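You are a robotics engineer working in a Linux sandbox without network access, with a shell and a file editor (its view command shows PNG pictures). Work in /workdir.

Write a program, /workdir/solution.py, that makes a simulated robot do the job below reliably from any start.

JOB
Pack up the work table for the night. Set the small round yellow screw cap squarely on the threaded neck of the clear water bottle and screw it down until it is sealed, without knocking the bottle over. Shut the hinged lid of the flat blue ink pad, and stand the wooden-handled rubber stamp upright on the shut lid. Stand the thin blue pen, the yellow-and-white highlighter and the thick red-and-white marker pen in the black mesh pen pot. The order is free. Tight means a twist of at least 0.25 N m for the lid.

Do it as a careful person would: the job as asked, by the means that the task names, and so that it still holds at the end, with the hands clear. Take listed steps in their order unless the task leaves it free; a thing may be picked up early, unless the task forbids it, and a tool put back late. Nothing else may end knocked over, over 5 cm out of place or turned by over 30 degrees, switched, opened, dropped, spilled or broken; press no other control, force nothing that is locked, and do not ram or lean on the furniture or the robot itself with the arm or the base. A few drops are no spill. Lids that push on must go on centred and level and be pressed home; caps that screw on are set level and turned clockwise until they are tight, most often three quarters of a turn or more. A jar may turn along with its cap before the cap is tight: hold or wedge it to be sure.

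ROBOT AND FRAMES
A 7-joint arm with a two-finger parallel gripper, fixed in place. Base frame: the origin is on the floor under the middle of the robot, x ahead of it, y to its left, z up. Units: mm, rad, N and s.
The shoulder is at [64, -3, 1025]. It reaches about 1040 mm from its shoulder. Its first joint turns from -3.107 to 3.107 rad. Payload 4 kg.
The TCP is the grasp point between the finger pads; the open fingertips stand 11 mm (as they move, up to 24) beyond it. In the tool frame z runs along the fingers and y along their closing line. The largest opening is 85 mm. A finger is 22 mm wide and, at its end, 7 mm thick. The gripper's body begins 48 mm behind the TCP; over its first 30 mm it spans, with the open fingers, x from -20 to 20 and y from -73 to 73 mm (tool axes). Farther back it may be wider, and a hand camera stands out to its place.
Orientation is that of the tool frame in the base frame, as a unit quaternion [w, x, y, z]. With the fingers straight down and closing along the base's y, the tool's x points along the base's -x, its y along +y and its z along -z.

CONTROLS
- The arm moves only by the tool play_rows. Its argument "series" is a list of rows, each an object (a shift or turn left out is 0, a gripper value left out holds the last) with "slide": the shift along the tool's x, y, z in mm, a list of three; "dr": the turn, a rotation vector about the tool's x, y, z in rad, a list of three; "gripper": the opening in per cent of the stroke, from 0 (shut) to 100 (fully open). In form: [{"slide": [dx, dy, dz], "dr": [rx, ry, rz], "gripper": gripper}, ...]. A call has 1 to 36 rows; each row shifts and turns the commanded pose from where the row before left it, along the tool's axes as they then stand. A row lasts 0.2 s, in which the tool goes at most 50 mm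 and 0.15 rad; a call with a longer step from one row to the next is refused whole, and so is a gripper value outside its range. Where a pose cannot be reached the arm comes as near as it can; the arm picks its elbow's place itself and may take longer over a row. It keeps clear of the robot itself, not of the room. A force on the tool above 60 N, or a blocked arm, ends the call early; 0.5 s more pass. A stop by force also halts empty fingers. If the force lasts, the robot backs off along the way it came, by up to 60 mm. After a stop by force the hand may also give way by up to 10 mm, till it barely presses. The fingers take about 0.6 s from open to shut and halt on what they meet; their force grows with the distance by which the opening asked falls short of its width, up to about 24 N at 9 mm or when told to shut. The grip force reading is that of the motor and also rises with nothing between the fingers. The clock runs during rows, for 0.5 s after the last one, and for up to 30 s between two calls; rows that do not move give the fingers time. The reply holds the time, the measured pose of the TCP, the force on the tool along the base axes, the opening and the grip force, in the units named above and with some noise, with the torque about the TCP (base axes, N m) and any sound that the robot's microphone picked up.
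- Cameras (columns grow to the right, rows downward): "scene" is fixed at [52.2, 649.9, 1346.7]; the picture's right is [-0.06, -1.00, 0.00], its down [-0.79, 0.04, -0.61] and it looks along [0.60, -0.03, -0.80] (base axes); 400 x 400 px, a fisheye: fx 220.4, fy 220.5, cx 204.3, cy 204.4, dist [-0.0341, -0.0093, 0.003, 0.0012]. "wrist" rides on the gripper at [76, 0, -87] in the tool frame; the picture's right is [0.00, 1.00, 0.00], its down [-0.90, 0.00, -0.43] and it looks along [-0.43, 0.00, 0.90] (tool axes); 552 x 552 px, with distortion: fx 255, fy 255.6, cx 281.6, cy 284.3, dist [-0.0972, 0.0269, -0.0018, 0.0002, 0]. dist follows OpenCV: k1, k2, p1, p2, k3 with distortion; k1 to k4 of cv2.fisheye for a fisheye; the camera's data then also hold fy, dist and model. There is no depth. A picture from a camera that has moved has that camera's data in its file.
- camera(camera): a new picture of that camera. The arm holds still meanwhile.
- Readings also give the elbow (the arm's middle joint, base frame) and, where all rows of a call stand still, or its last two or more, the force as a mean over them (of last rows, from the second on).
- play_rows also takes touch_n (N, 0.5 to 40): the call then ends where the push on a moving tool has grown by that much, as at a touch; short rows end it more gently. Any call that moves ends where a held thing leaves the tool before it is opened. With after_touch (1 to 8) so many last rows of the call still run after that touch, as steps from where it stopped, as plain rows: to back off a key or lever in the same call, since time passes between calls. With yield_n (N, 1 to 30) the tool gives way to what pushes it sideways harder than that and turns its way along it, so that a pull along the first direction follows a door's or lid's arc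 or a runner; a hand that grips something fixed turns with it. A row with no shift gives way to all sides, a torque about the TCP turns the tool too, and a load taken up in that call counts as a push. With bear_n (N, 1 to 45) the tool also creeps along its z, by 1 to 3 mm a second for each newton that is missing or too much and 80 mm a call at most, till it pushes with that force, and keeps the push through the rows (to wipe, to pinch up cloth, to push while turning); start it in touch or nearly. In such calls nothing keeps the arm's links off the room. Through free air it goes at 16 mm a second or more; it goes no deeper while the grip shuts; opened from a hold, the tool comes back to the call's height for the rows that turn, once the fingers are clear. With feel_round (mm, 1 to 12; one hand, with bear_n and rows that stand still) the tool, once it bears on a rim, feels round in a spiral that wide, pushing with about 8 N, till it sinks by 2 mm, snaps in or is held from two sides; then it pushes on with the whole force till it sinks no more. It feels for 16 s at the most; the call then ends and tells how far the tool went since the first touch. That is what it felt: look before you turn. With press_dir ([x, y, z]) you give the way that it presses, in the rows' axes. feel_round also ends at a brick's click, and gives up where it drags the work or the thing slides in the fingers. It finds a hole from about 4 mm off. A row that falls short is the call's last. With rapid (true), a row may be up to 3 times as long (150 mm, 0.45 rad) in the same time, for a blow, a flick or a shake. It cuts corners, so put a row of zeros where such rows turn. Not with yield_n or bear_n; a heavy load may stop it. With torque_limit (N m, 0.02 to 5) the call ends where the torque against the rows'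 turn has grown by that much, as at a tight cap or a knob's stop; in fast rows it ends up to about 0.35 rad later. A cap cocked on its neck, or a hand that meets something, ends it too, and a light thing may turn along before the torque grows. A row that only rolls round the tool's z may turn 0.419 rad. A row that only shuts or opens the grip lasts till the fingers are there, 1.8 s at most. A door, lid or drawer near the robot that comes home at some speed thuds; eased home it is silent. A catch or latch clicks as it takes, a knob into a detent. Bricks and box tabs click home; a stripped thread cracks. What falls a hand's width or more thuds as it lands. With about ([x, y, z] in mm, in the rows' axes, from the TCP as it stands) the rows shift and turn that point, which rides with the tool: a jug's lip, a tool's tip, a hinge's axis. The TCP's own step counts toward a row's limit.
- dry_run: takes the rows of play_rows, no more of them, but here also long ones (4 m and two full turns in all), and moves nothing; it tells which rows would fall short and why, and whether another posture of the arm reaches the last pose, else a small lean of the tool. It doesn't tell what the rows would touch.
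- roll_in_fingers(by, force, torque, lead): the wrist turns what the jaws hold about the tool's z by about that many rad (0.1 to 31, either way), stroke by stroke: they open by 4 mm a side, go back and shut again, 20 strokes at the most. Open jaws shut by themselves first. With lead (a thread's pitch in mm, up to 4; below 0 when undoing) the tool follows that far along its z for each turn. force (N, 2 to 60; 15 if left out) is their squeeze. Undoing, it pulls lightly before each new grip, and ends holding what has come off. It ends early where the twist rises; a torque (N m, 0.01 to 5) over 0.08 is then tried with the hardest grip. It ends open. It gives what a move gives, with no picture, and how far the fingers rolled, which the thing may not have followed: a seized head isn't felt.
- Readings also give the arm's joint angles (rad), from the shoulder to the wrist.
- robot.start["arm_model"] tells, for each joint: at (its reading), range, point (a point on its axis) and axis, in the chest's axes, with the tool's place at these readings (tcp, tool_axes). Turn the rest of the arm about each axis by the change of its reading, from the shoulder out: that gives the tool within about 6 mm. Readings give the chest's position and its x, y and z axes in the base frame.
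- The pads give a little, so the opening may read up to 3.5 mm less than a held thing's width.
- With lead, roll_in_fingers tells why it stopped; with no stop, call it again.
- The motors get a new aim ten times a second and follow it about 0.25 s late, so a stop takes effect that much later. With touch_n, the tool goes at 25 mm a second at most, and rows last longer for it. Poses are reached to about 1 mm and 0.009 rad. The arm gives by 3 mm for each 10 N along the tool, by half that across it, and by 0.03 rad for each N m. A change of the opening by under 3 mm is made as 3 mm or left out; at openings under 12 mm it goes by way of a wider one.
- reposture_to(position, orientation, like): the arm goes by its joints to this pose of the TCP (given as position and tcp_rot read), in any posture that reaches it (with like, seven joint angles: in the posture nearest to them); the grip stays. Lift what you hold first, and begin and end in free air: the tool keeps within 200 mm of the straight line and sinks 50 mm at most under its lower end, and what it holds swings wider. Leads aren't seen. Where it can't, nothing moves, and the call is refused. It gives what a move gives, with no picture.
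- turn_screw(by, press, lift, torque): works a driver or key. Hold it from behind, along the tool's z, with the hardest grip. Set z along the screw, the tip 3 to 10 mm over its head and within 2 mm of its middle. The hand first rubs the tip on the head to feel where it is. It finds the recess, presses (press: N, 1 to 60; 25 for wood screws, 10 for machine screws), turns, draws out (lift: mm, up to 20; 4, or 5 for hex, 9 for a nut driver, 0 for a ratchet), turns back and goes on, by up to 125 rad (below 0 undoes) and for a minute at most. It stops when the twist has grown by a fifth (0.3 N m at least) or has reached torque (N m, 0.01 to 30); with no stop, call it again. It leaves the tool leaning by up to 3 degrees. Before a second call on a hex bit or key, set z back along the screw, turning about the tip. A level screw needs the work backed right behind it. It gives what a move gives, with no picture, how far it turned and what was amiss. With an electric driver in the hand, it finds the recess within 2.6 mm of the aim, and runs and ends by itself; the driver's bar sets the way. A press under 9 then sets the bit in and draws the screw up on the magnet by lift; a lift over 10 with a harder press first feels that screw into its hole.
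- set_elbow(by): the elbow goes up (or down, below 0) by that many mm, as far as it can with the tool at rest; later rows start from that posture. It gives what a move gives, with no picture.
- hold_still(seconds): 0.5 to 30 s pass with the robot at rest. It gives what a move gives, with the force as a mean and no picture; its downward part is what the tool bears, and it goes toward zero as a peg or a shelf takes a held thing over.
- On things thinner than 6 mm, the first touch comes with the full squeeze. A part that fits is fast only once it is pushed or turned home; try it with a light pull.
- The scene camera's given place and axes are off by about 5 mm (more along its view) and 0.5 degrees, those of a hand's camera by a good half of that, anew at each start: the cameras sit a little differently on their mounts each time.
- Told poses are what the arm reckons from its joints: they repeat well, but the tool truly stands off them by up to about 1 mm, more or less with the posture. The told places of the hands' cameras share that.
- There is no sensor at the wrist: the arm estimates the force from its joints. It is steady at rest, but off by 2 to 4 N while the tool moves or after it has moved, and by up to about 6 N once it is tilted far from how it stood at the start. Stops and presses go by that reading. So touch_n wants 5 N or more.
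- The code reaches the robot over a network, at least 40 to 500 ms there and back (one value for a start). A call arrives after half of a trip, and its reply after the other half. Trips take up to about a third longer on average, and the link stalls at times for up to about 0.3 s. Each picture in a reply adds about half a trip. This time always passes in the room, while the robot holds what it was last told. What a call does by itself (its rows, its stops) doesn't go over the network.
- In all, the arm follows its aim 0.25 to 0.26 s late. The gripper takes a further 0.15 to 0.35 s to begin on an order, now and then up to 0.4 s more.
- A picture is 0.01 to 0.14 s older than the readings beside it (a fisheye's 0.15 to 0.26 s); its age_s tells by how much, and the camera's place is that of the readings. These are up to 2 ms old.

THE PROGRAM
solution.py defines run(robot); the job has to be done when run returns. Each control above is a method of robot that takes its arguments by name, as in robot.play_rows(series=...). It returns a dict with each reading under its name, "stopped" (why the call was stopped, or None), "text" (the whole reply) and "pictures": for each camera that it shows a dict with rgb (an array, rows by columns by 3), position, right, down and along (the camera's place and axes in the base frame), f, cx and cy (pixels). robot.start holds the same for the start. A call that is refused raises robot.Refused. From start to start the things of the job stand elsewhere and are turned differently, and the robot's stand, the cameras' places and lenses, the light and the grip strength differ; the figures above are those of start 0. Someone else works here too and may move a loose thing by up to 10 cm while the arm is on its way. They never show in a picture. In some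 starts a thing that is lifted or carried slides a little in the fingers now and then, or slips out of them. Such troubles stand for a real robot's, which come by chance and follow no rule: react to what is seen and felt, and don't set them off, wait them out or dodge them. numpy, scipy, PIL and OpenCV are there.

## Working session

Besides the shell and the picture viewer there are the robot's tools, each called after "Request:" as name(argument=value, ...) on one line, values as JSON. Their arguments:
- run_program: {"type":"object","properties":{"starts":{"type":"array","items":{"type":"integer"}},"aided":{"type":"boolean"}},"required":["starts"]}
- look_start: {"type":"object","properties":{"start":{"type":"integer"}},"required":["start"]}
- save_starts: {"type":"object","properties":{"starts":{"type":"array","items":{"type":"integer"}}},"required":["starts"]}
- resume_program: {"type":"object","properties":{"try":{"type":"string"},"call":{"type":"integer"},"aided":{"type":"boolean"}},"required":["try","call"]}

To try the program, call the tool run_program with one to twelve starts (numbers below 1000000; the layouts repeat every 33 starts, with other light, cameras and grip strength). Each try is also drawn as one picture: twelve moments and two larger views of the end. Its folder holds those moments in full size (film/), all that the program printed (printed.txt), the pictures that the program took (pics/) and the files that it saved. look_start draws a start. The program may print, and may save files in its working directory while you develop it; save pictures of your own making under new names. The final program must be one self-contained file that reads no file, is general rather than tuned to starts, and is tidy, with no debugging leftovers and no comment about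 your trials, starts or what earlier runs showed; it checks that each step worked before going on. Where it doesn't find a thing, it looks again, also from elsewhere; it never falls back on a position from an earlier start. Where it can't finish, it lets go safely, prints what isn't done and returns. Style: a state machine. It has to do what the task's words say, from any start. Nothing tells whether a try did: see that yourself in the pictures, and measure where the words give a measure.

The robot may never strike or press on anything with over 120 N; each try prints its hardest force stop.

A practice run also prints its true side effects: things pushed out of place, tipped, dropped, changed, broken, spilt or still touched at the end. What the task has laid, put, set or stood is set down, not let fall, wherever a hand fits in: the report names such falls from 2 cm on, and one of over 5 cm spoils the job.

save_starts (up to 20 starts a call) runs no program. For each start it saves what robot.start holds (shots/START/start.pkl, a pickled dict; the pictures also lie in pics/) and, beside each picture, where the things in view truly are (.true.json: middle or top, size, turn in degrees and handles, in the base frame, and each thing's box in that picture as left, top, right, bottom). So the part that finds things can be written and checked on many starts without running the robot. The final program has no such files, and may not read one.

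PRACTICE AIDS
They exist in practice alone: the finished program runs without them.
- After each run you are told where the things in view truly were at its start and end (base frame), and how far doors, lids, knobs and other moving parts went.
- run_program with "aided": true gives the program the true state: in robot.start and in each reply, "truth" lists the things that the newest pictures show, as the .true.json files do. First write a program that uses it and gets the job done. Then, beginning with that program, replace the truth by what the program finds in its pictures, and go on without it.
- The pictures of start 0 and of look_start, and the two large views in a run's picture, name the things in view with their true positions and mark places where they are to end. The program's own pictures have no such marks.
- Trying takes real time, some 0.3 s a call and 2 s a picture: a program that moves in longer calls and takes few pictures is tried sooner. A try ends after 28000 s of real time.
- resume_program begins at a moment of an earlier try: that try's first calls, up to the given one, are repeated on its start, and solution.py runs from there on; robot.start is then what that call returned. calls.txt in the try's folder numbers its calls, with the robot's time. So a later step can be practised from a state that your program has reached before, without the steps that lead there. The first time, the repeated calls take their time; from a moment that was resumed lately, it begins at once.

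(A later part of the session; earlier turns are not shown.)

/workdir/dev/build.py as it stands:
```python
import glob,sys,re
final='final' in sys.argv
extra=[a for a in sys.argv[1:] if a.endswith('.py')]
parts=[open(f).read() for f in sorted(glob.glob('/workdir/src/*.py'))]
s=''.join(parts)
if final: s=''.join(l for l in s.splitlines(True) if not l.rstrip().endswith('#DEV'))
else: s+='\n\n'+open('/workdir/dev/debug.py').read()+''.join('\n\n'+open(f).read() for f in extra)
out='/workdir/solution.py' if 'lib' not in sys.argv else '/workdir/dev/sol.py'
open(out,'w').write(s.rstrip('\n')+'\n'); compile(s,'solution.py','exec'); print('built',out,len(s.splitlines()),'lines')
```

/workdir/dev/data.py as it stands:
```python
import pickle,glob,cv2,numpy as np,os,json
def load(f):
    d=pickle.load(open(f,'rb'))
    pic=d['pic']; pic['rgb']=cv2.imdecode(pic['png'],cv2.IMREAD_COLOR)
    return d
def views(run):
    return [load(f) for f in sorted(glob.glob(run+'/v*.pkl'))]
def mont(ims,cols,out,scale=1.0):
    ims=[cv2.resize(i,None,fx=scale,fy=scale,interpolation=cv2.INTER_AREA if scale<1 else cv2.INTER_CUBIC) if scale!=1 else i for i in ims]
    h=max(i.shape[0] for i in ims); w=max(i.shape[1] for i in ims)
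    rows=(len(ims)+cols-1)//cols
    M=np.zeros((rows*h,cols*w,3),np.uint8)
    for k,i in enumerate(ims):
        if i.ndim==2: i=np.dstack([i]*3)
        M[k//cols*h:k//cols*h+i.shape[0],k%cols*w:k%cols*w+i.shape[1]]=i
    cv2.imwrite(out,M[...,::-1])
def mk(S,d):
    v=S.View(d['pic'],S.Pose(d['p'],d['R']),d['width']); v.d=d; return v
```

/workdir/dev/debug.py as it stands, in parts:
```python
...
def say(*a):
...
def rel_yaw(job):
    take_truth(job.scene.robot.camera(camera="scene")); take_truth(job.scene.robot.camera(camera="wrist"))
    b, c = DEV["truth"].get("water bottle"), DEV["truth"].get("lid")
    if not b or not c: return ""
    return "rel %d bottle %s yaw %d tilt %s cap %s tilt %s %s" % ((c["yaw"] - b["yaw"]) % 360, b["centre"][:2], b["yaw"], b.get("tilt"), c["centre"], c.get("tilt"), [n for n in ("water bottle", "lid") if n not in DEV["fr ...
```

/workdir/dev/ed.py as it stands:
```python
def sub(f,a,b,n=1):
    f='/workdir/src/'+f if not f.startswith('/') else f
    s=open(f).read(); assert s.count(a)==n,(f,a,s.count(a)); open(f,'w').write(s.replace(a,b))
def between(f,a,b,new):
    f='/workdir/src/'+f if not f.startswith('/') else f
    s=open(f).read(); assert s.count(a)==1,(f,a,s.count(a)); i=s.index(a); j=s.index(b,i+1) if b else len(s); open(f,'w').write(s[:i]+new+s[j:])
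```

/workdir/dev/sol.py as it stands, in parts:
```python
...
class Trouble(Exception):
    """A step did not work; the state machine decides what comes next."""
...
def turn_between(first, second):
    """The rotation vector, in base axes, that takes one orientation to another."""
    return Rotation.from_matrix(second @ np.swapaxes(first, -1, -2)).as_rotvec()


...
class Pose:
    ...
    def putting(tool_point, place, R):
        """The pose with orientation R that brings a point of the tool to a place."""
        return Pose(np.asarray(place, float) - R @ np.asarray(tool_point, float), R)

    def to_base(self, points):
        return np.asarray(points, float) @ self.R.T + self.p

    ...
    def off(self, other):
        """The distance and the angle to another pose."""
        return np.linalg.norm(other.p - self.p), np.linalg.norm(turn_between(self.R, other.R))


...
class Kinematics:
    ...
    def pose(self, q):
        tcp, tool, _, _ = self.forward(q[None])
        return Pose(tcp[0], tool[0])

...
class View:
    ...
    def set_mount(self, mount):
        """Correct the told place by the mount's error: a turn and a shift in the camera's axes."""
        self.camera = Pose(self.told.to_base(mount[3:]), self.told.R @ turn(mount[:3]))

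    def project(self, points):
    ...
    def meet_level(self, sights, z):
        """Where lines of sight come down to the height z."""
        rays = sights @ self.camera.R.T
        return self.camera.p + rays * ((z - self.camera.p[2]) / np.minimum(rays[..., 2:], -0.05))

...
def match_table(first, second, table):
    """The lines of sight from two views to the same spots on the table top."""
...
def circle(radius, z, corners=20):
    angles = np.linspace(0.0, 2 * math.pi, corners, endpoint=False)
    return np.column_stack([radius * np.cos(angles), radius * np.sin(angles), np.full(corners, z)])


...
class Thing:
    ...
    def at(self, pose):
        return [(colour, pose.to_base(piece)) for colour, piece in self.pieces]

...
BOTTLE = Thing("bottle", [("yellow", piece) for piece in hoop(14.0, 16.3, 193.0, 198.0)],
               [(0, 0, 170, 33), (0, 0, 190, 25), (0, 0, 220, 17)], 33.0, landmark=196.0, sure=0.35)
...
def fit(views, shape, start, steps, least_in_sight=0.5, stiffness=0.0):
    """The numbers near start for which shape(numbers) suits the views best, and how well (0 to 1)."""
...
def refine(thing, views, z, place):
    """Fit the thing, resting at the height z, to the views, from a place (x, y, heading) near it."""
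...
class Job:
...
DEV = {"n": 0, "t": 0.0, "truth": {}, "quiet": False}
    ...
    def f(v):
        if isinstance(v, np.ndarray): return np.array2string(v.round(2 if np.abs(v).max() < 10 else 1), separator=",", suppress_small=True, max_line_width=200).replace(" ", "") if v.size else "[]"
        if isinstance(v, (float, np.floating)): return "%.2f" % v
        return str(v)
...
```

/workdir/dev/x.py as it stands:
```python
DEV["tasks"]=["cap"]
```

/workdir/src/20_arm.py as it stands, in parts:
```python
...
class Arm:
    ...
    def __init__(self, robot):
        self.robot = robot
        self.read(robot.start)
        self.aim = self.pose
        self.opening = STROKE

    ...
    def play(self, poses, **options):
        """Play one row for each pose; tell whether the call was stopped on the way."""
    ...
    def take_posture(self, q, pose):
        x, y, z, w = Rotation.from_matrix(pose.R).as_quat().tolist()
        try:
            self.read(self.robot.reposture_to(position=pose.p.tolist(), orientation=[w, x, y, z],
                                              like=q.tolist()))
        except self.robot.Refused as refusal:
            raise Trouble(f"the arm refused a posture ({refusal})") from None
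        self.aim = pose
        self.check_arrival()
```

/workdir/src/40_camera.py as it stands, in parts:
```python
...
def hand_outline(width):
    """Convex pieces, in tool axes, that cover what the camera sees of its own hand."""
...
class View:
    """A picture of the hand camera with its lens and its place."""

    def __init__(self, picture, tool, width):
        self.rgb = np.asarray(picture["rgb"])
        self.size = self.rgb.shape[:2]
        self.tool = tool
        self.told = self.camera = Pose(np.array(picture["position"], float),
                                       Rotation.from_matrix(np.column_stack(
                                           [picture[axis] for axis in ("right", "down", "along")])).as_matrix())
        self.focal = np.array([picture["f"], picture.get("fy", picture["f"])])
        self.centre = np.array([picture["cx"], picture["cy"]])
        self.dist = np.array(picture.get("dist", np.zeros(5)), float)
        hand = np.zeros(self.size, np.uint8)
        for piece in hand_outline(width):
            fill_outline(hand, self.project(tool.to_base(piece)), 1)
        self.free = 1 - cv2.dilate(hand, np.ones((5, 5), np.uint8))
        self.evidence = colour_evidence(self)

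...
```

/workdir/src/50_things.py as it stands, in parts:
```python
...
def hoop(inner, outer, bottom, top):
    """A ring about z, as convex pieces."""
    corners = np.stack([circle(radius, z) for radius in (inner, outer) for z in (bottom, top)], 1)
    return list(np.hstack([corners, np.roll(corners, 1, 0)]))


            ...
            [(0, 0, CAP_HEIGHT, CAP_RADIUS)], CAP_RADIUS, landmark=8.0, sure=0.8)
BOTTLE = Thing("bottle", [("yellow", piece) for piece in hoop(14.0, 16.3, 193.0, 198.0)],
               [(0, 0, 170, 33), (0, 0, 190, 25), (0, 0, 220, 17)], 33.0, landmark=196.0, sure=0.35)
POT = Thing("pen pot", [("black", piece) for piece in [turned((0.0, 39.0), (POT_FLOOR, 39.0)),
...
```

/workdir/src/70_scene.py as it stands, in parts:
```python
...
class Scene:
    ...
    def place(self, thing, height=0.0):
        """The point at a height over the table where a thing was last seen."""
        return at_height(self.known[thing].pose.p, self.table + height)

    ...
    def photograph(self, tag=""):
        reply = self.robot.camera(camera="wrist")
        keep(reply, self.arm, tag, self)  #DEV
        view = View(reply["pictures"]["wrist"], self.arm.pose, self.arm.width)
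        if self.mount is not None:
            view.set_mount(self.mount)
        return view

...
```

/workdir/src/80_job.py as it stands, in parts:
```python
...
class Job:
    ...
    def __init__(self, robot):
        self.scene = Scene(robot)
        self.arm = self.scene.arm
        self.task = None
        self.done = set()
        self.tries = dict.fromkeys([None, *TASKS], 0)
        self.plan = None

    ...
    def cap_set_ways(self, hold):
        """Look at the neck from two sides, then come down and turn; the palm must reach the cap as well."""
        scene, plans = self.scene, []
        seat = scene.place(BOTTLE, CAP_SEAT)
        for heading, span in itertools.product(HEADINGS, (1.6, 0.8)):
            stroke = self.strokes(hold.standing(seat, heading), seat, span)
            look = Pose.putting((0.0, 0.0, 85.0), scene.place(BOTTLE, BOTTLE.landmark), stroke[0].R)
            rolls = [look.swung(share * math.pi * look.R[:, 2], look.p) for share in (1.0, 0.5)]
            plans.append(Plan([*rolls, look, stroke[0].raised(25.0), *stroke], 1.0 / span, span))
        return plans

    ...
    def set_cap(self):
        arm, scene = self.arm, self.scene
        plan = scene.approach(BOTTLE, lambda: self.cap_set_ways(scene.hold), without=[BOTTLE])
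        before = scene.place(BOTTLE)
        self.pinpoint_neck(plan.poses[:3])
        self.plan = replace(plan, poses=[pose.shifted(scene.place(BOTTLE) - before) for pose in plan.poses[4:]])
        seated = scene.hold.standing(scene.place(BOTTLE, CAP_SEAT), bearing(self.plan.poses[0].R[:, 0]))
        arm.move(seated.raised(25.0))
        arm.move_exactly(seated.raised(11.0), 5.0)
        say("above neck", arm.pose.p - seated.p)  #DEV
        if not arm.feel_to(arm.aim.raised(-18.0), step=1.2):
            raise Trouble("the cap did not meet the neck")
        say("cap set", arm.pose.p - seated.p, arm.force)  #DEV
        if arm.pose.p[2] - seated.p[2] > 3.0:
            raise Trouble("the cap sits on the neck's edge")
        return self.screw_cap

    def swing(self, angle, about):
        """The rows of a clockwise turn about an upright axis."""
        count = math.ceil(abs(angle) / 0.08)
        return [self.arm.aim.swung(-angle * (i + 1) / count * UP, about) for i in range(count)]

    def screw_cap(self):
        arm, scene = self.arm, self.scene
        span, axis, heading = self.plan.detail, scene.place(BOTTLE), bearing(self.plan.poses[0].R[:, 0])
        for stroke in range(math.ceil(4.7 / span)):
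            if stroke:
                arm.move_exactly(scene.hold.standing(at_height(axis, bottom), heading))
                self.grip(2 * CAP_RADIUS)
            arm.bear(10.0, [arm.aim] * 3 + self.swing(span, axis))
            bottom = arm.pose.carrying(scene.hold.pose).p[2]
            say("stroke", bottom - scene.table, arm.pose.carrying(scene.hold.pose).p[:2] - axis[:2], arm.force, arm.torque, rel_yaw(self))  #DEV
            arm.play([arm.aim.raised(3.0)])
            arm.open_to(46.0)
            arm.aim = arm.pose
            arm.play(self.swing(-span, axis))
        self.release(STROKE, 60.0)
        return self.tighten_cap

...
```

Request:
run_program(starts=[1,12], aided=true)

```text
start 1: the program ran to its end; ended at 200 s after 116 calls; force stops 0; side effects: none; picture: runs/017_start1/film.png
truly, at the start (base frame, mm): water bottle middle [455.0, 8.0, 886.0], turned 70.0 degrees; ink pad lid middle [545.0, 455.0, 822.0], turned to 110.0 degrees (shut 0.0, open 180.0); rubber stamp middle [691.0, 267.0, 817.0], turned -96.0 degrees; ink pad middle [496.0, 477.0, 786.0], turned -114.0 degrees; pen middle [582.0, 78.0, 785.0], turned 177.0 degrees; pen pot middle [757.0, 2.0, 829.0], turned 97.0 degrees; highlighter middle [590.0, -97.0, 788.0], turned 0.0 degrees; marker pen middle [491.0, -151.0, 789.0], turned 0.0 degrees; marker pen cap middle [492.0, -99.0, 789.0], turned 0.0 degrees; lid middle [560.0, 200.0, 786.0], turned -90.0 degrees
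truly, at the end (base frame, mm): water bottle middle [458.0, 4.0, 886.0], turned -76.0 degrees; ink pad lid middle [545.0, 455.0, 822.0], turned to 110.0 degrees (shut 0.0, open 180.0); rubber stamp middle [691.0, 267.0, 817.0], turned -96.0 degrees; ink pad middle [496.0, 477.0, 786.0], turned -114.0 degrees; pen middle [582.0, 78.0, 785.0], turned 177.0 degrees; pen pot middle [757.0, 2.0, 829.0], turned 97.0 degrees; highlighter middle [590.0, -97.0, 788.0], turned 0.0 degrees; marker pen middle [491.0, -151.0, 789.0], turned 0.0 degrees; lid middle [458.0, 4.0, 990.0], turned 17.0 degrees; marker pen cap middle [492.0, -99.0, 789.0], turned 0.0 degrees; highlighter cap middle [591.0, -50.0, 788.0], turned 0.0 degrees; kitchen scale tare button middle [694.0, -225.0, 799.0], slid to -0.0 (shut 0.0, open 2.0); middle table drawer middle [598.0, -25.0, 657.0], slid to 0.0 (shut 0.0, open 330.0)
truly, parts that move: ink pad lid turns from 0 (shut) to 180 (open) degrees: 110 at the start, 110 to 110 on the way, 110 at the end; poetry book cover turns from 0 (shut) to 180 (open) degrees: -0 at the start, -0 to -0 on the way, -0 at the end; middle table drawer slides from 0 (shut) to 330 (open) mm: 0 at the start, 0 to 0 on the way, 0 at the end; left table drawer slides from 0 (shut) to 330 (open) mm: 0 at the start, 0 to 0 on the way, 0 at the end; kitchen scale tare button slides from 0 (shut) to 2 (open) mm: -0 at the start, -0 to -0 on the way, -0 at the end
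Not done: shutting the ink pad.
Not done: standing the stamp on the pad.
Not done: standing the marker pen in the pot.
Not done: standing the highlighter in the pot.
Not done: standing the thin pen in the pot.

start 12: the program ran to its end; ended at 111 s after 53 calls; force stops 0; side effects: none; picture: runs/017_start12/film.png
truly, at the start (base frame, mm): water bottle middle [784.0, 201.0, 886.0], turned -150.0 degrees; ink pad lid middle [469.0, 429.0, 822.0], turned to 110.0 degrees (shut 0.0, open 180.0); rubber stamp middle [650.0, 206.0, 817.0], turned 128.0 degrees; ink pad middle [520.0, 444.0, 786.0], turned 106.0 degrees; pen middle [474.0, 6.0, 785.0], turned 110.0 degrees; pen pot middle [714.0, 88.0, 829.0], turned 19.0 degrees; highlighter middle [590.0, -97.0, 788.0], turned 0.0 degrees; marker pen middle [491.0, -151.0, 789.0], turned 0.0 degrees; marker pen cap middle [492.0, -99.0, 789.0], turned 0.0 degrees; highlighter cap middle [591.0, -50.0, 788.0], turned 0.0 degrees
truly, at the end (base frame, mm): water bottle middle [785.0, 201.0, 886.0], turned -150.0 degrees; ink pad lid middle [469.0, 429.0, 822.0], turned to 110.0 degrees (shut 0.0, open 180.0); rubber stamp middle [650.0, 206.0, 817.0], turned 128.0 degrees; ink pad middle [520.0, 444.0, 786.0], turned 106.0 degrees; pen middle [474.0, 6.0, 785.0], turned 110.0 degrees; pen pot middle [714.0, 88.0, 829.0], turned 19.0 degrees; highlighter middle [590.0, -97.0, 788.0], turned 0.0 degrees; marker pen middle [491.0, -151.0, 789.0], turned 0.0 degrees; lid middle [785.0, 201.0, 993.0], turned -132.0 degrees; sponge middle [975.0, 235.0, 796.0]; poetry book cover middle [780.0, 416.0, 811.0], turned to -0.0 degrees (shut 0.0, open 180.0); book middle [780.0, 412.0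, 795.0], turned -90.0 degrees; pencil middle [965.0, 60.0, 784.0], turned -81.0 degrees; book label middle [932.0, 400.0, 780.0], turned -90.0 degrees; paste tub lid middle [1015.0, 370.0, 826.0], turned -90.0 degrees; paste tub middle [1015.0, 370.0, 804.0], turned -90.0 degrees
truly, parts that move: ink pad lid turns from 0 (shut) to 180 (open) degrees: 110 at the start, 110 to 110 on the way, 110 at the end; poetry book cover turns from 0 (shut) to 180 (open) degrees: -0 at the start, -0 to -0 on the way, -0 at the end; middle table drawer slides from 0 (shut) to 330 (open) mm: 0 at the start, 0 to 0 on the way, 0 at the end; left table drawer slides from 0 (shut) to 330 (open) mm: 0 at the start, 0 to 0 on the way, 0 at the end; desk fan vanes turns from 0 (shut) to 180 (open) degrees: -0 at the start, -0 to -0 on the way, -0 at the end
Trouble with sealing the bottle: the hand did not get where it was sent.
Not done: shutting the ink pad.
Not done: sealing the bottle.
Not done: standing the stamp on the pad.
Not done: standing the marker pen in the pot.
Not done: standing the highlighter in the pot.
Not done: standing the thin pen in the pot.
```

```bash
cd /workdir; tail -n +17 runs/017_start1/log.txt; echo; tail -n +17 runs/017_start12/log.txt; tail -4 runs/017_start12/calls.txt | cut -c1-600
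```

```text
[31] == choose 
[31] == pick_cap cap
[49] go 1 room 46.18 cost 1.15 0.00 [0.38,0.65,0.,1.37,-0.,1.13,-2.12]
[52] find cap 0.99/0.23 [559.4,199.3]  err -0.6,-0.7 v7 
[58] felt table 780.52 [-0.7,-0.8,0.6]
[61] grip 31.70 [-1.89,-1.48,-2.75]
[69] grip 31.10 [-1.73,-0.82,-0.52]
[69] cap centre [0.07,0.34,0.]
[72] == set_cap cap
[72] go 3 room 200.92 cost 0.75 1.60 [0.01,0.21,0.,1.58,-0.,1.36,-0.61]
[77] find bottle 0.43/0.16 [451.8,9.3]  err -3.2,1.3 v9 
[90] neck [([451.7, 9.2], 0.44), ([452.0, 5.4], 0.51), ([456.1, 6.2], 0.65)] [455.0, 8.0, 886.0]
[93] above neck [0.2,-0.2,10.9]
[96] cap set [0.31,0.5,-0.6] [-0.1,-0.8,1.2]
[96] == screw_cap cap
[102] stroke 205.60 [0.86,0.47] [0.,-2.,8.1] [0.52,0.04,-0.06] rel 265 bottle [455.0, 9.0] yaw 70 tilt 0 cap [455.0, 9.0, 992.0] tilt 0 []
[115] grip 31.70 [-1.76,-1.76,-0.5]
[120] stroke 204.20 [0.56,0.13] [-0.4,1.1,8.5] [0.18,-0.04,0.24] rel 175 bottle [455.0, 8.0] yaw 68 tilt 0 cap [454.0, 8.0, 991.0] tilt 1 []
[132] grip 31.10 [-1.86,-0.43,-1.15]
[138] stroke 203.30 [-0.76,-1.55] [-2.3,-1.4,11.5] [0.17,0.26,0.] rel 109 bottle [453.0, 4.0] yaw 43 tilt 1 cap [453.0, 6.0, 991.0] tilt 1 []
[149] == tighten_cap cap
[149] go 1 room 152.35 cost 0.11 [0.,0.,-48.] [0.02,0.2,0.,1.54,-0.,1.39,2.13]
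[156] palm [0.7,-0.5,216.3] [0.3,0.4,0.2] [-0.21,-0.15,0.01]
[158] pressed [2.7,-0.3,215.6] [-4.7,-0.9,30.1] [0.16,-0.44,0.11]
[160] twist [-0.04,-0.33,0.15] [-4.5,1.9,43.1] [4.2,2.,215.4] rel 105 bottle [455.0, 6.0] yaw 32 tilt 0 cap [455.0, 6.0, 990.0] tilt 0 []
[162] twist [-0.18,-0.3,0.28] [-0.3,-0.9,41.5] [6.1,0.4,215.4] rel 100 bottle [456.0, 5.0] yaw 22 tilt 0 cap [456.0, 5.0, 990.0] tilt 0 []
[164] twist [-0.21,-0.05,0.15] [0.6,-2.6,42.3] [5.4,-1.4,215.4] rel 94 bottle [455.0, 5.0] yaw 13 tilt 0 cap [455.0, 5.0, 990.0] tilt 0 []
[172] palm [0.2,-0.2,216.] [-1.4,-0.5,0.8] [0.05,-0.25,0.07]
[174] pressed [1.8,-0.2,215.6] [-5.2,-0.2,31.2] [0.06,-0.14,0.06]
[176] twist [0.13,-0.36,0.32] [-0.2,2.9,40.2] [5.,2.,215.5] rel 95 bottle [459.0, 6.0] yaw -2 tilt 0 cap [459.0, 6.0, 990.0] tilt 0 []
[178] twist [-0.08,-0.36,0.27] [-0.8,-2.3,40.5] [5.2,-1.3,215.4] rel 94 bottle [458.0, 3.0] yaw -17 tilt 0 cap [458.0, 3.0, 990.0] tilt 0 []
[180] twist [0.,-0.04,0.32] [-2.7,-4.,41.8] [3.9,-1.,215.4] rel 94 bottle [456.0, 4.0] yaw -32 tilt 0 cap [456.0, 4.0, 990.0] tilt 0 []
[188] palm [0.6,-0.4,216.] [-2.2,0.2,0.8] [0.07,-0.48,-0.03]
[189] pressed [2.7,-0.2,215.7] [-5.8,-0.5,30.6] [-0.14,-0.21,0.08]
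[191] twist [0.08,-0.36,0.09] [-2.1,4.8,40.3] [5.1,3.1,215.3] rel 94 bottle [460.0, 8.0] yaw -46 tilt 0 cap [460.0, 8.0, 990.0] tilt 0 []
[193] twist [-0.22,-0.23,0.18] [0.7,-2.2,43.] [7.,-1.4,215.3] rel 94 bottle [461.0, 4.0] yaw -61 tilt 0 cap [461.0, 4.0, 990.0] tilt 0 []
[195] twist [0.05,-0.09,0.34] [-4.1,-1.9,43.2] [5.,-0.9,215.4] rel 93 bottle [458.0, 4.0] yaw -76 tilt 0 cap [458.0, 4.0, 990.0] tilt 0 []
[200] == finish_task cap
[200] == choose cap

[32] == choose 
[32] == pick_cap cap
[49] go 1 room 21.80 cost 8.09 0.40 [0.25,0.69,-0.7,1.61,0.92,1.16,-2.]
[53] find cap 1.00/0.20 [559.8,198.5]  err -0.2,-1.5 v7 
[58] felt table 779.77 [1.,-0.1,-0.4]
[62] grip 31.20 [0.19,-0.01,0.28]
[71] grip 31.60 [0.7,0.11,-0.24]
[71] cap centre [0.64,-0.42,0.]
[73] == set_cap cap
[73] go 3 room 15.35 cost 3.56 0.80 [0.15,0.83,0.,0.63,-0.22,1.35,-2.53]
[84] find bottle 0.76/0.39 [786.9,204.]  err 2.9,3.0 v9 
[96] neck [([786.9, 204.0], 0.75), ([782.9, 201.1], 0.69), ([785.0, 199.3], 0.71)] [784.0, 201.0, 886.0]
[98] above neck [0.1,-0.1,11.2]
[102] cap set [-0.09,0.24,2.9] [0.6,0.6,1.5]
[102] == screw_cap cap
[105] stroke 207.24 [0.63,-1.58] [-0.8,1.,9.4] [-0.4,-0.25,0.1] rel 17 bottle [785.0, 201.0] yaw -150 tilt 0 cap [786.0, 201.0, 994.0] tilt 7 []
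50 105.5 s play_rows
51 107.3 s play_rows
52 110.0 s play_rows
53 110.8 s play_rows
```

View /workdir/runs/017_start12/film.png

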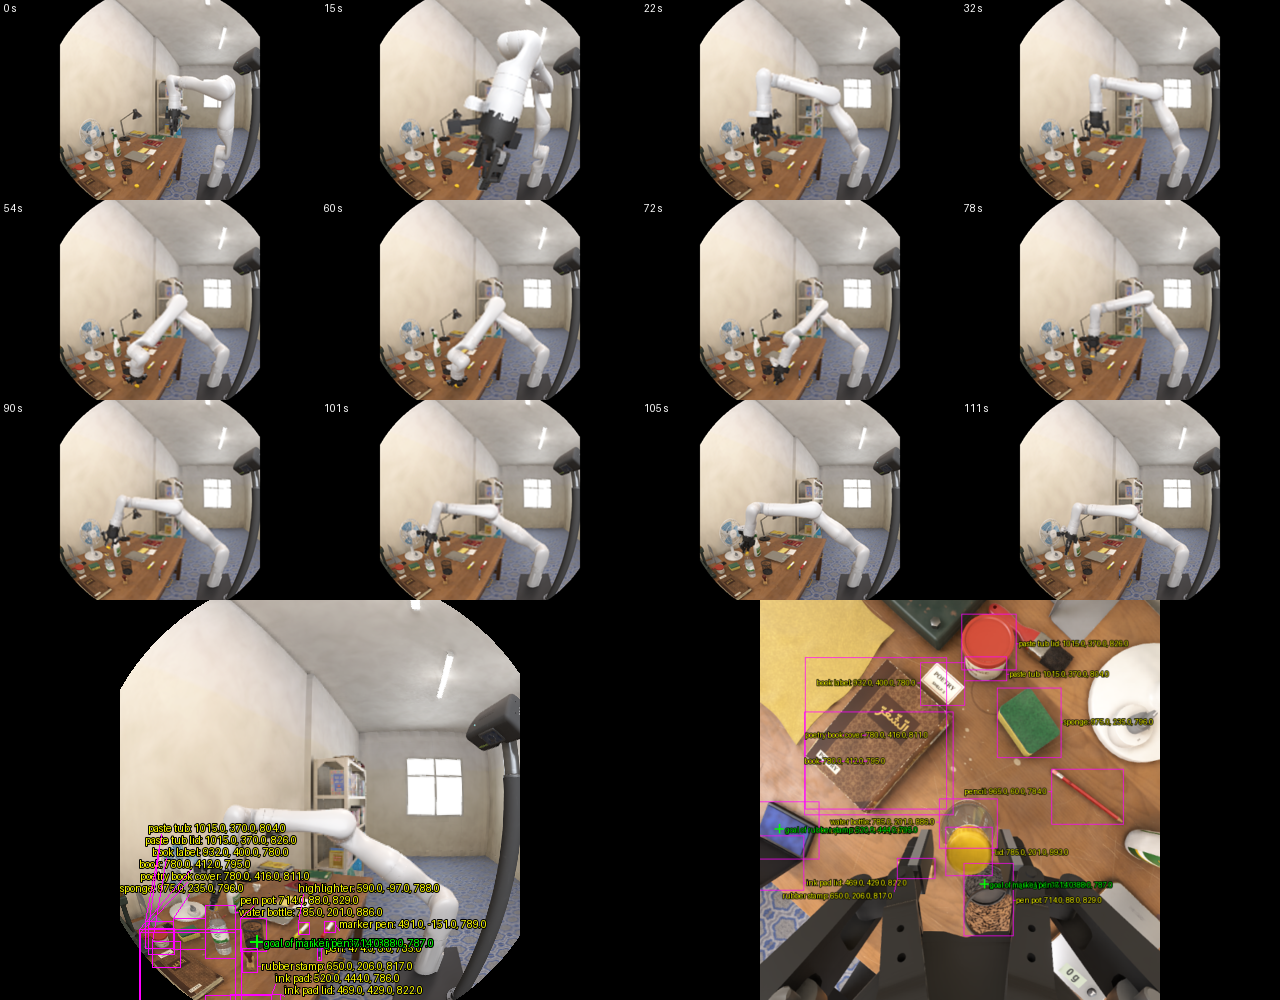

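```bash
cd /workdir; ls runs/017_start12 runs/017_start12/pics | head -70; cat runs/017_start12/calls.txt | tail -18
```

```text
runs/017_start12:
calls.txt
film
film.png
log.txt
pics
printed.txt
solution.py
v001_survey.pkl
v002_survey.pkl
v003_survey.pkl
v004_survey.pkl
v005_survey.pkl
v006_survey.pkl
v007_cap.pkl
v008_held.pkl
v009_bottle.pkl
v010_neck.pkl
v011_neck.pkl
v012_neck.pkl

runs/017_start12/pics:
000_scene.json
000_scene.png
000_wrist.json
000_wrist.png
003_wrist.json
003_wrist.png
005_wrist.json
005_wrist.png
008_wrist.json
008_wrist.png
011_wrist.json
011_wrist.png
014_wrist.json
014_wrist.png
017_wrist.json
017_wrist.png
021_wrist.json
021_wrist.png
040_wrist.json
040_wrist.png
046_wrist.json
046_wrist.png
049_wrist.json
049_wrist.png
053_wrist.json
053_wrist.png
057_wrist.json
057_wrist.png
063_scene.json
063_scene.png
064_wrist.json
064_wrist.png
36 86.0 s hold_still
37 86.1 s camera
38 89.9 s play_rows
39 90.9 s hold_still
40 91.0 s camera
41 95.0 s play_rows
42 96.0 s hold_still
43 96.1 s camera
44 97.2 s play_rows
45 98.3 s play_rows
46 101.5 s play_rows
47 104.6 s play_rows
48 104.7 s camera
49 104.8 s camera
50 105.5 s play_rows
51 107.3 s play_rows
52 110.0 s play_rows
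53 110.8 s play_rows
```

```bash
cd /workdir; cat dev/show.py; python3 dev/build.py lib; cat > dev/t_neck.py <<'E'
import sys; sys.path.insert(0,'/workdir/dev')
import sol as S, numpy as np, cv2
from data import *
ims=[]
for run in sys.argv[1:]:
    for d in views(run):
        if d['tag']!='neck': continue
        v=mk(S,d); v.set_mount(d['mount'])
        p=d['known']['bottle'][0]
        s=S.refine(S.BOTTLE,[v],d['table'],p)
        c=v.project(s.pose.p+196*S.UP); 
        x0,y0=int(c[0]-45),int(c[1]-45); Z=4.6
        im=cv2.resize(v.rgb[y0:y0+90,x0:x0+90],None,fx=Z,fy=Z,interpolation=cv2.INTER_CUBIC)
        for r,z in ((16.3,193),(16.3,198),(14,213)):
            for q in v.project(s.pose.to_base(S.circle(r,z,24))):
                cv2.circle(im,(int((q[0]-x0+.5)*Z),int((q[1]-y0+.5)*Z)),1,(255,0,0) if z<200 else (0,0,255),-1)
        ims.append(im); print(s.pose.p,s.agreement,d['truth']['water bottle']['centre'])
mont(ims,3,'/workdir/pics/neck.png')
E
python3 dev/t_neck.py runs/017_start1 runs/017_start12
```

```text
import sys; sys.path.insert(0,'dev')
from data import *; import sol as S
PAL=np.array([(255,230,0),(255,0,0),(160,0,120),(0,80,255),(0,0,0),(255,255,255)],float)
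def evid(v):
    im=np.full(v.size+(3,),128.)
    for e,c in zip(v.evidence,PAL):
        a=np.clip((e+1)/2,0,1)[...,None]*v.free[...,None]; im=im*(1-a)+a*c
    return im.astype(np.uint8)
def overlay(v,pieces,size=200,ev=False):
    px=v.project(np.vstack([p for _,p in pieces])); c=(px.min(0)+px.max(0))/2; h=(px.max(0)-px.min(0)).max()*.6+10
    k=size/(2*h); M=np.array([[k,0,-k*(c[0]-h)],[0,k,-k*(c[1]-h)]])
    im=cv2.warpAffine(evid(v) if ev else v.rgb,M,(size,size))
    lab=S.paint((size,size),pieces,[(v.project(p)-c+h)*k for _,p in pieces],[np.linalg.norm(p.mean(0)-v.camera.p) for _,p in pieces])
    im[cv2.morphologyEx(lab,cv2.MORPH_GRADIENT,np.ones((2,2),np.uint8))>0]=(0,255,0)
    return im
built /workdir/dev/sol.py 1437 lines
[451.73692322   9.15346069 780.52118472] 0.43617882517519246 [455.0, 8.0, 886.0]
[452.01864014   5.38628082 780.52118472] 0.5144264822427149 [455.0, 8.0, 886.0]
[456.12758789   6.17575684 780.52118472] 0.6513303761516575 [455.0, 8.0, 886.0]
[786.8809082  204.02269287 779.77396213] 0.7453646692403396 [784.0, 201.0, 886.0]
[782.91789551 201.12518311 779.77396213] 0.6921465894633873 [784.0, 201.0, 886.0]
[784.98145142 199.30481567 779.77396213] 0.7054722104901361 [784.0, 201.0, 886.0]
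```

View /workdir/pics/neck.png

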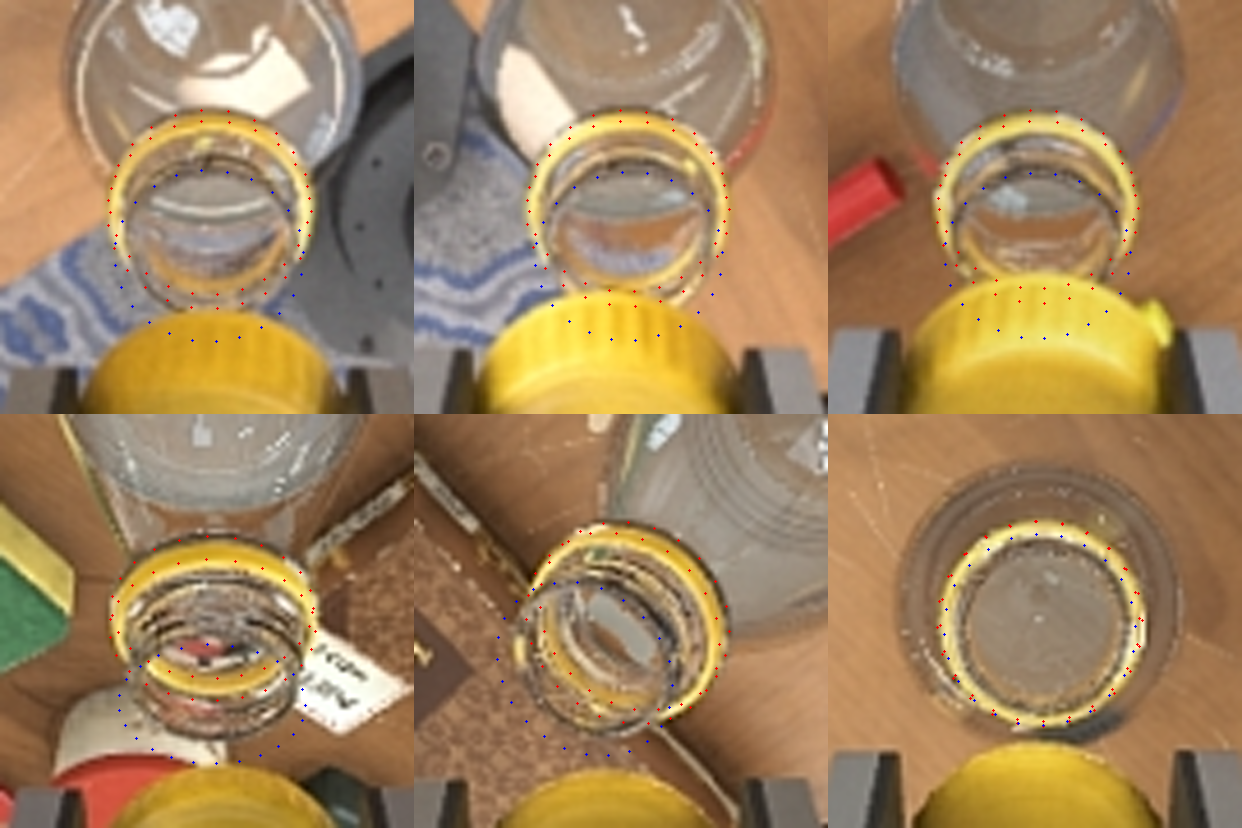

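```bash
cd /workdir; cat dev/t_col.py | head -30; cat > dev/t_ringz.py <<'E'
import sys; sys.path.insert(0,'/workdir/dev')
import sol as S, numpy as np, cv2, itertools
from data import *
from scipy.optimize import least_squares
S.DEV['quiet']=True
def cal780(vs):
    spread = np.array([0.005, 0.005, 0.005, 2.5, 2.5, 2.5]); best=np.zeros(6)
    for tol in (0.01,0.003,0.002):
        matches=[(a,b,*S.match_table(a,b,780.)) for a,b in itertools.combinations(vs,2)]
        def mis(g):
            for v in vs: v.set_mount(g*spread)
            gaps=np.concatenate([(f.meet_level(a,780.)-s.meet_level(b,780.))[:,:2]/(f.camera.p[2]-780.) for f,s,a,b in matches])
            return np.r_[np.arctan(gaps/tol).ravel(),g]
        best=least_squares(mis,best).x
    mis(best); return best*spread
for run in sys.argv[1:]:
    ds=views(run); vs=[mk(S,d) for d in ds if d['tag']=='survey']
    m=cal780(vs); t=ds[5]['truth']['water bottle']['centre']
    sh=lambda a:S.BOTTLE.at(S.Pose(np.array(a),np.eye(3)))
    b,ag=S.fit(vs,sh,(t[0],t[1],782.),(3,3,3))
    print(run,(b-[t[0],t[1],780]).round(1),round(ag,2),m[3:].round(1))
    ns=[mk(S,d) for d in ds if d['tag']=='neck']
    if ns:
        for v in ns: v.set_mount(m)
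        b,ag=S.fit(ns,sh,(t[0],t[1],782.),(3,3,3)); print('  neck views',(b-[t[0],t[1],780]).round(1),round(ag,2), [ (S.refine(S.BOTTLE,[v],b[2],b).pose.p[:2]-t[:2]).round(1) for v in ns])
E
python3 dev/t_ringz.py runs/017_start1 runs/017_start12 runs/012_start{0,2,3,4,5,6,7,8}
```

```text
import sys,pickle; sys.path.insert(0,'dev')
from data import *; import sol as S
S.DEV['quiet']=True
import glob
def calibrated(run):
    V=[mk(S,d) for d in views(run)]
    f=run+'/mount.npy'
    if os.path.exists(f): m=np.load(f)
    else:
        m,z=S.calibrate(V[:6]); m[5]+=z-780; np.save(f,m)
    for v in V: v.set_mount(m)
    return V
if __name__=='__main__':
    L=S.level; rad=np.radians; U=S.UP
    out={}
    for run in ['runs/012_start%d'%s for s in range(11)]+['runs/013_start43']:
        V=calibrated(run); T=V[-1].d['truth']; c=lambda n,z:S.at_height(T[n]['centre'],z)
        rng=np.random.default_rng(0)
        def patch(o,a,ra,rb,n=12): return o+rng.uniform(*ra,(n,1))*L(a)+rng.uniform(*rb,(n,1))*L(a+np.pi/2)
        P={'cap':patch(c('lid',790),0,(-8,8),(-8,8)),'hi':patch(c('highlighter',789),np.pi/2,(25,62),(-5,5)),'mk':patch(c('marker pen',789),np.pi/2,(27,70),(-5,5)),
           'white':patch(c('marker pen',789),np.pi/2,(-38,15),(0,5)),'pen':patch(c('pen',785),rad(T['pen']['yaw']),(-55,15),(-2.5,2.5)),'grip':patch(c('pen',785),rad(T['pen']['yaw']),(27,50),(-2.5,2.5)),
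           'felt':patch(c('ink pad',790),rad(T['ink pad']['yaw']),(-45,45),(-26,-5)),'lid':patch(c('ink pad lid',822),rad(T['ink pad']['yaw']),(-45,45),(-2,0)),
           'knob':patch(c('rubber stamp',842),0,(-6,6),(-6,6)),'potfloor':patch(c('pen pot',787),0,(-24,24),(-24,24)),
           'block':patch(c('rubber stamp',798),rad(T['rubber stamp']['yaw']),(15,28),(-8,8)),
           'ring':np.array([c('water bottle',976.5)+15.4*L(a) for a in rng.uniform(0,6.3,12)]),
           'wood':patch(np.array([560,150,780.]),0,(-150,100),(-200,400),60)}
        if 'poetry book cover' in T: P['book']=patch(c('poetry book cover',811),0,(-80,0),(-50,50))
        line=[]
        for k,v in enumerate(V):
            rgb=v.rgb[::4,::4][v.free[::4,::4]>0].astype(float)+8
runs/017_start1 [-1.2  0.1  3.4] 0.64 [ 0.9  0.7 -1.4]
  neck views [-1.3 -0.4  5.9] 0.56 [array([-1.3, -0.5]), array([-1.4, -0.3]), array([-1.3, -0.4])]
runs/017_start12 [ 0.2 -1.9  3.7] 0.83 [ 2.1 -1.6  0.8]
  neck views [ 0.6 -1.4  3.5] 0.62 [array([-0.1,  0.8]), array([-0.9, -2. ]), array([ 1.2, -1.6])]
runs/012_start0 [ 0.1 -0.9  2.6] 0.62 [ 0.5  3.9 -1. ]
runs/012_start2 [-2.1  0.3  4. ] 0.8 [-1.2 -1.6 -1.7]
runs/012_start3 [-0.4  0.5  4.2] 0.8 [ 1.3 -1.1 -3.9]
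runs/012_start4 [0.1 0.5 4. ] 0.72 [ 4.2 -0.3  1.1]
runs/012_start5 [-1.4  0.5  3.8] 0.82 [-1.8 -2.3  1.7]
runs/012_start6 [0.7 0.6 3.6] 0.61 [ 0.7 -1.9  3.2]
runs/012_start7 [ 0.1 -0.2  3. ] 0.83 [ 2.1 -1.4  2.2]
runs/012_start8 [-1.1 -0.7  4.4] 0.75 [-0.6  1.1 -2.8]
```

```bash
cd /workdir; python3 - <<'E'
import sys; sys.path.insert(0,'dev')
from ed import *
sub('50_things.py','hoop(14.0, 16.3, 193.0, 198.0)','hoop(14.0, 16.3, 196.7, 201.7)')
sub('50_things.py','landmark=196.0, sure=0.35','landmark=199.0, sure=0.35')
sub('20_arm.py','''            self.aim = self.pose
            raise Trouble("the hand did not get''','''            say("off", distance, angle, self.pose.p - self.aim.p, turn_between(self.aim.R, self.pose.R), self.q, self.force)  #DEV
            self.aim = self.pose
            raise Trouble("the hand did not get''')
sub('40_camera.py','''    def __init__(self, picture, tool, width):''','''    def __init__(self, picture, tool, width, held=()):''')
sub('40_camera.py','''        for piece in hand_outline(width):''','''        for piece in [*hand_outline(width), *held]:''')
sub('70_scene.py','''        view = View(reply["pictures"]["wrist"], self.arm.pose, self.arm.width)
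''','''        held = [piece for _, piece in self.hold.thing.at(self.hold.pose)] if self.hold else []
        view = View(reply["pictures"]["wrist"], self.arm.pose, self.arm.width, held)
''')
sub('80_job.py','look = Pose.putting((0.0, 0.0, 85.0), scene.place(BOTTLE, BOTTLE.landmark)','look = Pose.putting((0.0, 0.0, 92.0), scene.place(BOTTLE, BOTTLE.landmark)')
sub('80_job.py','''            arm.aim = arm.pose
            arm.play(self.swing(-span, axis))
''','''            arm.aim = arm.pose
            arm.play(self.swing(-span, axis))
            say("back", arm.pose.off(arm.aim), arm.q, rel_yaw(self))  #DEV
''')
sub('80_job.py','''        say("cap set", arm.pose.p - seated.p, arm.force)  #DEV''','''        say("cap set", arm.pose.p - seated.p, arm.force, rel_yaw(self))  #DEV''')
sub('80_job.py','''        say("above neck", arm.pose.p - seated.p)  #DEV''','''        say("above neck", arm.pose.p - seated.p, rel_yaw(self))  #DEV''')
E
python3 dev/build.py dev/x.py
```

```text
built /workdir/solution.py 1443 lines
```

Request:
run_program(starts=[12,31], aided=true)

```text
start 12: the program ran to its end; ended at 73 s after 30 calls; force stops 0; side effects: none; picture: runs/018_start12/film.png
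truly, at the start (base frame, mm): water bottle middle [784.0, 201.0, 886.0], turned -150.0 degrees; ink pad lid middle [469.0, 429.0, 822.0], turned to 110.0 degrees (shut 0.0, open 180.0); rubber stamp middle [650.0, 206.0, 817.0], turned 128.0 degrees; ink pad middle [520.0, 444.0, 786.0], turned 106.0 degrees; pen middle [474.0, 6.0, 785.0], turned 110.0 degrees; pen pot middle [714.0, 88.0, 829.0], turned 19.0 degrees; highlighter middle [590.0, -97.0, 788.0], turned 0.0 degrees; marker pen middle [491.0, -151.0, 789.0], turned 0.0 degrees; marker pen cap middle [492.0, -99.0, 789.0], turned 0.0 degrees; highlighter cap middle [591.0, -50.0, 788.0], turned 0.0 degrees
truly, at the end (base frame, mm): water bottle middle [784.0, 201.0, 886.0], turned -150.0 degrees; ink pad lid middle [469.0, 429.0, 822.0], turned to 110.0 degrees (shut 0.0, open 180.0); rubber stamp middle [650.0, 206.0, 817.0], turned 128.0 degrees; ink pad middle [520.0, 444.0, 786.0], turned 106.0 degrees; pen middle [474.0, 6.0, 785.0], turned 110.0 degrees; pen pot middle [714.0, 88.0, 829.0], turned 19.0 degrees; highlighter middle [590.0, -97.0, 788.0], turned 0.0 degrees; marker pen middle [491.0, -151.0, 789.0], turned 0.0 degrees; lid middle [619.0, 188.0, 786.0], turned 8.0 degrees; highlighter cap middle [591.0, -50.0, 788.0], turned 0.0 degrees; marker pen cap middle [492.0, -99.0, 789.0], turned 0.0 degrees; middle table drawer middle [598.0, -25.0, 657.0], slid to 0.0 (shut 0.0, open 330.0); poetry book cover middle [780.0, 416.0, 811.0], turned to -0.0 degrees (shut 0.0, open 180.0); book middle [780.0, 412.0, 795.0], turned -90.0 degrees; kitchen scale middle [780.0, -170.0, 789.0], turned -90.0 degrees; sponge middle [975.0, 235.0, 796.0]
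truly, parts that move: ink pad lid turns from 0 (shut) to 180 (open) degrees: 110 at the start, 110 to 110 on the way, 110 at the end; poetry book cover turns from 0 (shut) to 180 (open) degrees: -0 at the start, -0 to -0 on the way, -0 at the end; middle table drawer slides from 0 (shut) to 330 (open) mm: 0 at the start, 0 to 0 on the way, 0 at the end; left table drawer slides from 0 (shut) to 330 (open) mm: 0 at the start, 0 to 0 on the way, 0 at the end
Trouble with sealing the bottle: the hand did not get where it was sent.
Not done: shutting the ink pad.
Not done: sealing the bottle.
Not done: standing the stamp on the pad.
Not done: standing the marker pen in the pot.
Not done: standing the highlighter in the pot.
Not done: standing the thin pen in the pot.

start 31: the program ran to its end; ended at 86 s after 30 calls; force stops 0; side effects: water/cap is still touched; picture: runs/018_start31/film.png
truly, at the start (base frame, mm): water bottle middle [794.0, 243.0, 886.0], turned -92.0 degrees; ink pad lid middle [469.0, 426.0, 822.0], turned to 110.0 degrees (shut 0.0, open 180.0); rubber stamp middle [634.0, 276.0, 817.0], turned -173.0 degrees; ink pad middle [522.0, 423.0, 786.0], turned 86.0 degrees; pen middle [684.0, 95.0, 785.0], turned 90.0 degrees; pen pot middle [793.0, 112.0, 829.0], turned 168.0 degrees; highlighter middle [590.0, -47.0, 788.0], turned 0.0 degrees; marker pen middle [491.0, -101.0, 789.0], turned 0.0 degrees; marker pen cap middle [492.0, -49.0, 789.0], turned 0.0 degrees; highlighter cap middle [591.0, 0.0, 788.0], turned 0.0 degrees; kitchen scale tare button middle [694.0, -175.0, 799.0], slid to -0.0 (shut 0.0, open 2.0)
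truly, at the end (base frame, mm): water bottle middle [794.0, 243.0, 886.0], turned -92.0 degrees; ink pad lid middle [469.0, 426.0, 822.0], turned to 110.0 degrees (shut 0.0, open 180.0); rubber stamp middle [634.0, 276.0, 817.0], turned -173.0 degrees; ink pad middle [522.0, 423.0, 786.0], turned 86.0 degrees; pen middle [684.0, 95.0, 785.0], turned 90.0 degrees; pen pot middle [793.0, 112.0, 829.0], turned 168.0 degrees; highlighter middle [590.0, -47.0, 788.0], turned 0.0 degrees; marker pen middle [491.0, -101.0, 789.0], turned 0.0 degrees; lid middle [813.0, 192.0, 1188.0], turned -144.0 degrees; spray bottle trigger middle [967.0, -16.0, 1005.0], turned to -0.0 degrees (shut 0.0, open 20.0); desk fan vanes middle [1123.0, 150.0, 1045.0], turned to -0.0 degrees (shut 0.0, open 180.0); spray bottle middle [980.0, -50.0, 915.0], turned -70.0 degrees
truly, parts that move: ink pad lid turns from 0 (shut) to 180 (open) degrees: 110 at the start, 110 to 110 on the way, 110 at the end; kitchen scale tare button slides from 0 (shut) to 2 (open) mm: -0 at the start, -0 to -0 on the way, -0 at the end; poetry book cover turns from 0 (shut) to 180 (open) degrees: -0 at the start, -0 to -0 on the way, -0 at the end; middle table drawer slides from 0 (shut) to 330 (open) mm: 0 at the start, 0 to 0 on the way, 0 at the end; left table drawer slides from 0 (shut) to 330 (open) mm: 0 at the start, 0 to 0 on the way, 0 at the end; desk fan vanes turns from 0 (shut) to 180 (open) degrees: -0 at the start, -0 to -0 on the way, -0 at the end; spray bottle trigger turns from 0 (shut) to 20 (open) degrees: -0 at the start, -0 to -0 on the way, -0 at the end
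Trouble with sealing the bottle: the arm refused a posture (it found no way there; nothing moved).
Not done: shutting the ink pad.
Not done: sealing the bottle.
Not done: standing the stamp on the pad.
Not done: standing the marker pen in the pot.
Not done: standing the highlighter in the pot.
Not done: standing the thin pen in the pot.
```

```bash
cd /workdir; tail -n +17 runs/018_start12/log.txt; echo; tail -n +17 runs/018_start31/log.txt; tail -4 runs/018_start31/calls.txt | cut -c1-600
```

```text
[32] == choose 
[32] == pick_cap cap
[48] go 1 room 21.75 cost 8.04 0.40 [0.26,0.69,-0.7,1.61,0.92,1.16,-2.]
[52] find cap 1.00/0.21 [559.8,198.3]  err -0.2,-1.7 v7 
[57] felt table 779.97 [1.6,0.4,0.8]
[60] grip 31.20 [1.75,0.62,1.19]
[69] grip 31.60 [0.54,-0.25,-0.17]
[69] cap centre [-0.44,-0.29,0.]
[71] == set_cap cap
[71] go 3 room 15.91 cost 3.42 0.80 [0.15,0.81,0.,0.65,-0.23,1.35,-2.53]
[73] STOPPED the held thing left the tool; the commanded pose is now the measured one
[73] off 121.91 1.40 [-65.9,53.3,-87.6] [-0.21,-0.26,1.36] [-0.41,0.74,-1.01,1.74,0.84,0.8,-0.56] [-0.3,1.,0.6]

[36] == choose 
[36] == pick_cap cap
[54] go 1 room 11.13 cost 9.50 0.55 [0.38,0.65,-0.7,1.8,1.17,1.05,-2.05]
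[58] find cap 1.00/0.17 [560.4,250.1]  err 0.4,0.1 v7 
[65] felt table 780.24 [-0.3,0.,2.4]
[68] grip 31.50 [0.85,-0.17,1.13]
[77] grip 31.50 [1.29,-0.28,2.17]
[77] cap centre [-0.78,0.5,0.]
[80] == set_cap cap
[80] go 5 room 27.92 cost 2.57 0.80 [0.17,0.72,0.,0.91,-0.33,1.06,-2.46]
26 79.9 s play_rows
27 80.3 s camera
28 82.3 s reposture_to
29 85.5 s reposture_to
```

```bash
cd /workdir
python3 - <<'E'
import sys; sys.path.insert(0,'dev')
from ed import *
sub('20_arm.py','''        except self.robot.Refused as refusal:
''','''        except self.robot.Refused as refusal:
            say("refused", self.q, q, pose.p)  #DEV
''')
E
python3 dev/build.py dev/x.py; cat runs/018_start31/calls.txt | head -3; ls runs/018_start31
```

```text
built /workdir/solution.py 1444 lines
1 9.5 s reposture_to
2 9.8 s camera
3 13.8 s reposture_to
calls.txt
film
film.png
log.txt
pics
printed.txt
solution.py
v001_survey.pkl
v002_survey.pkl
v003_survey.pkl
v004_survey.pkl
v005_survey.pkl
v006_survey.pkl
v007_cap.pkl
v008_held.pkl
```

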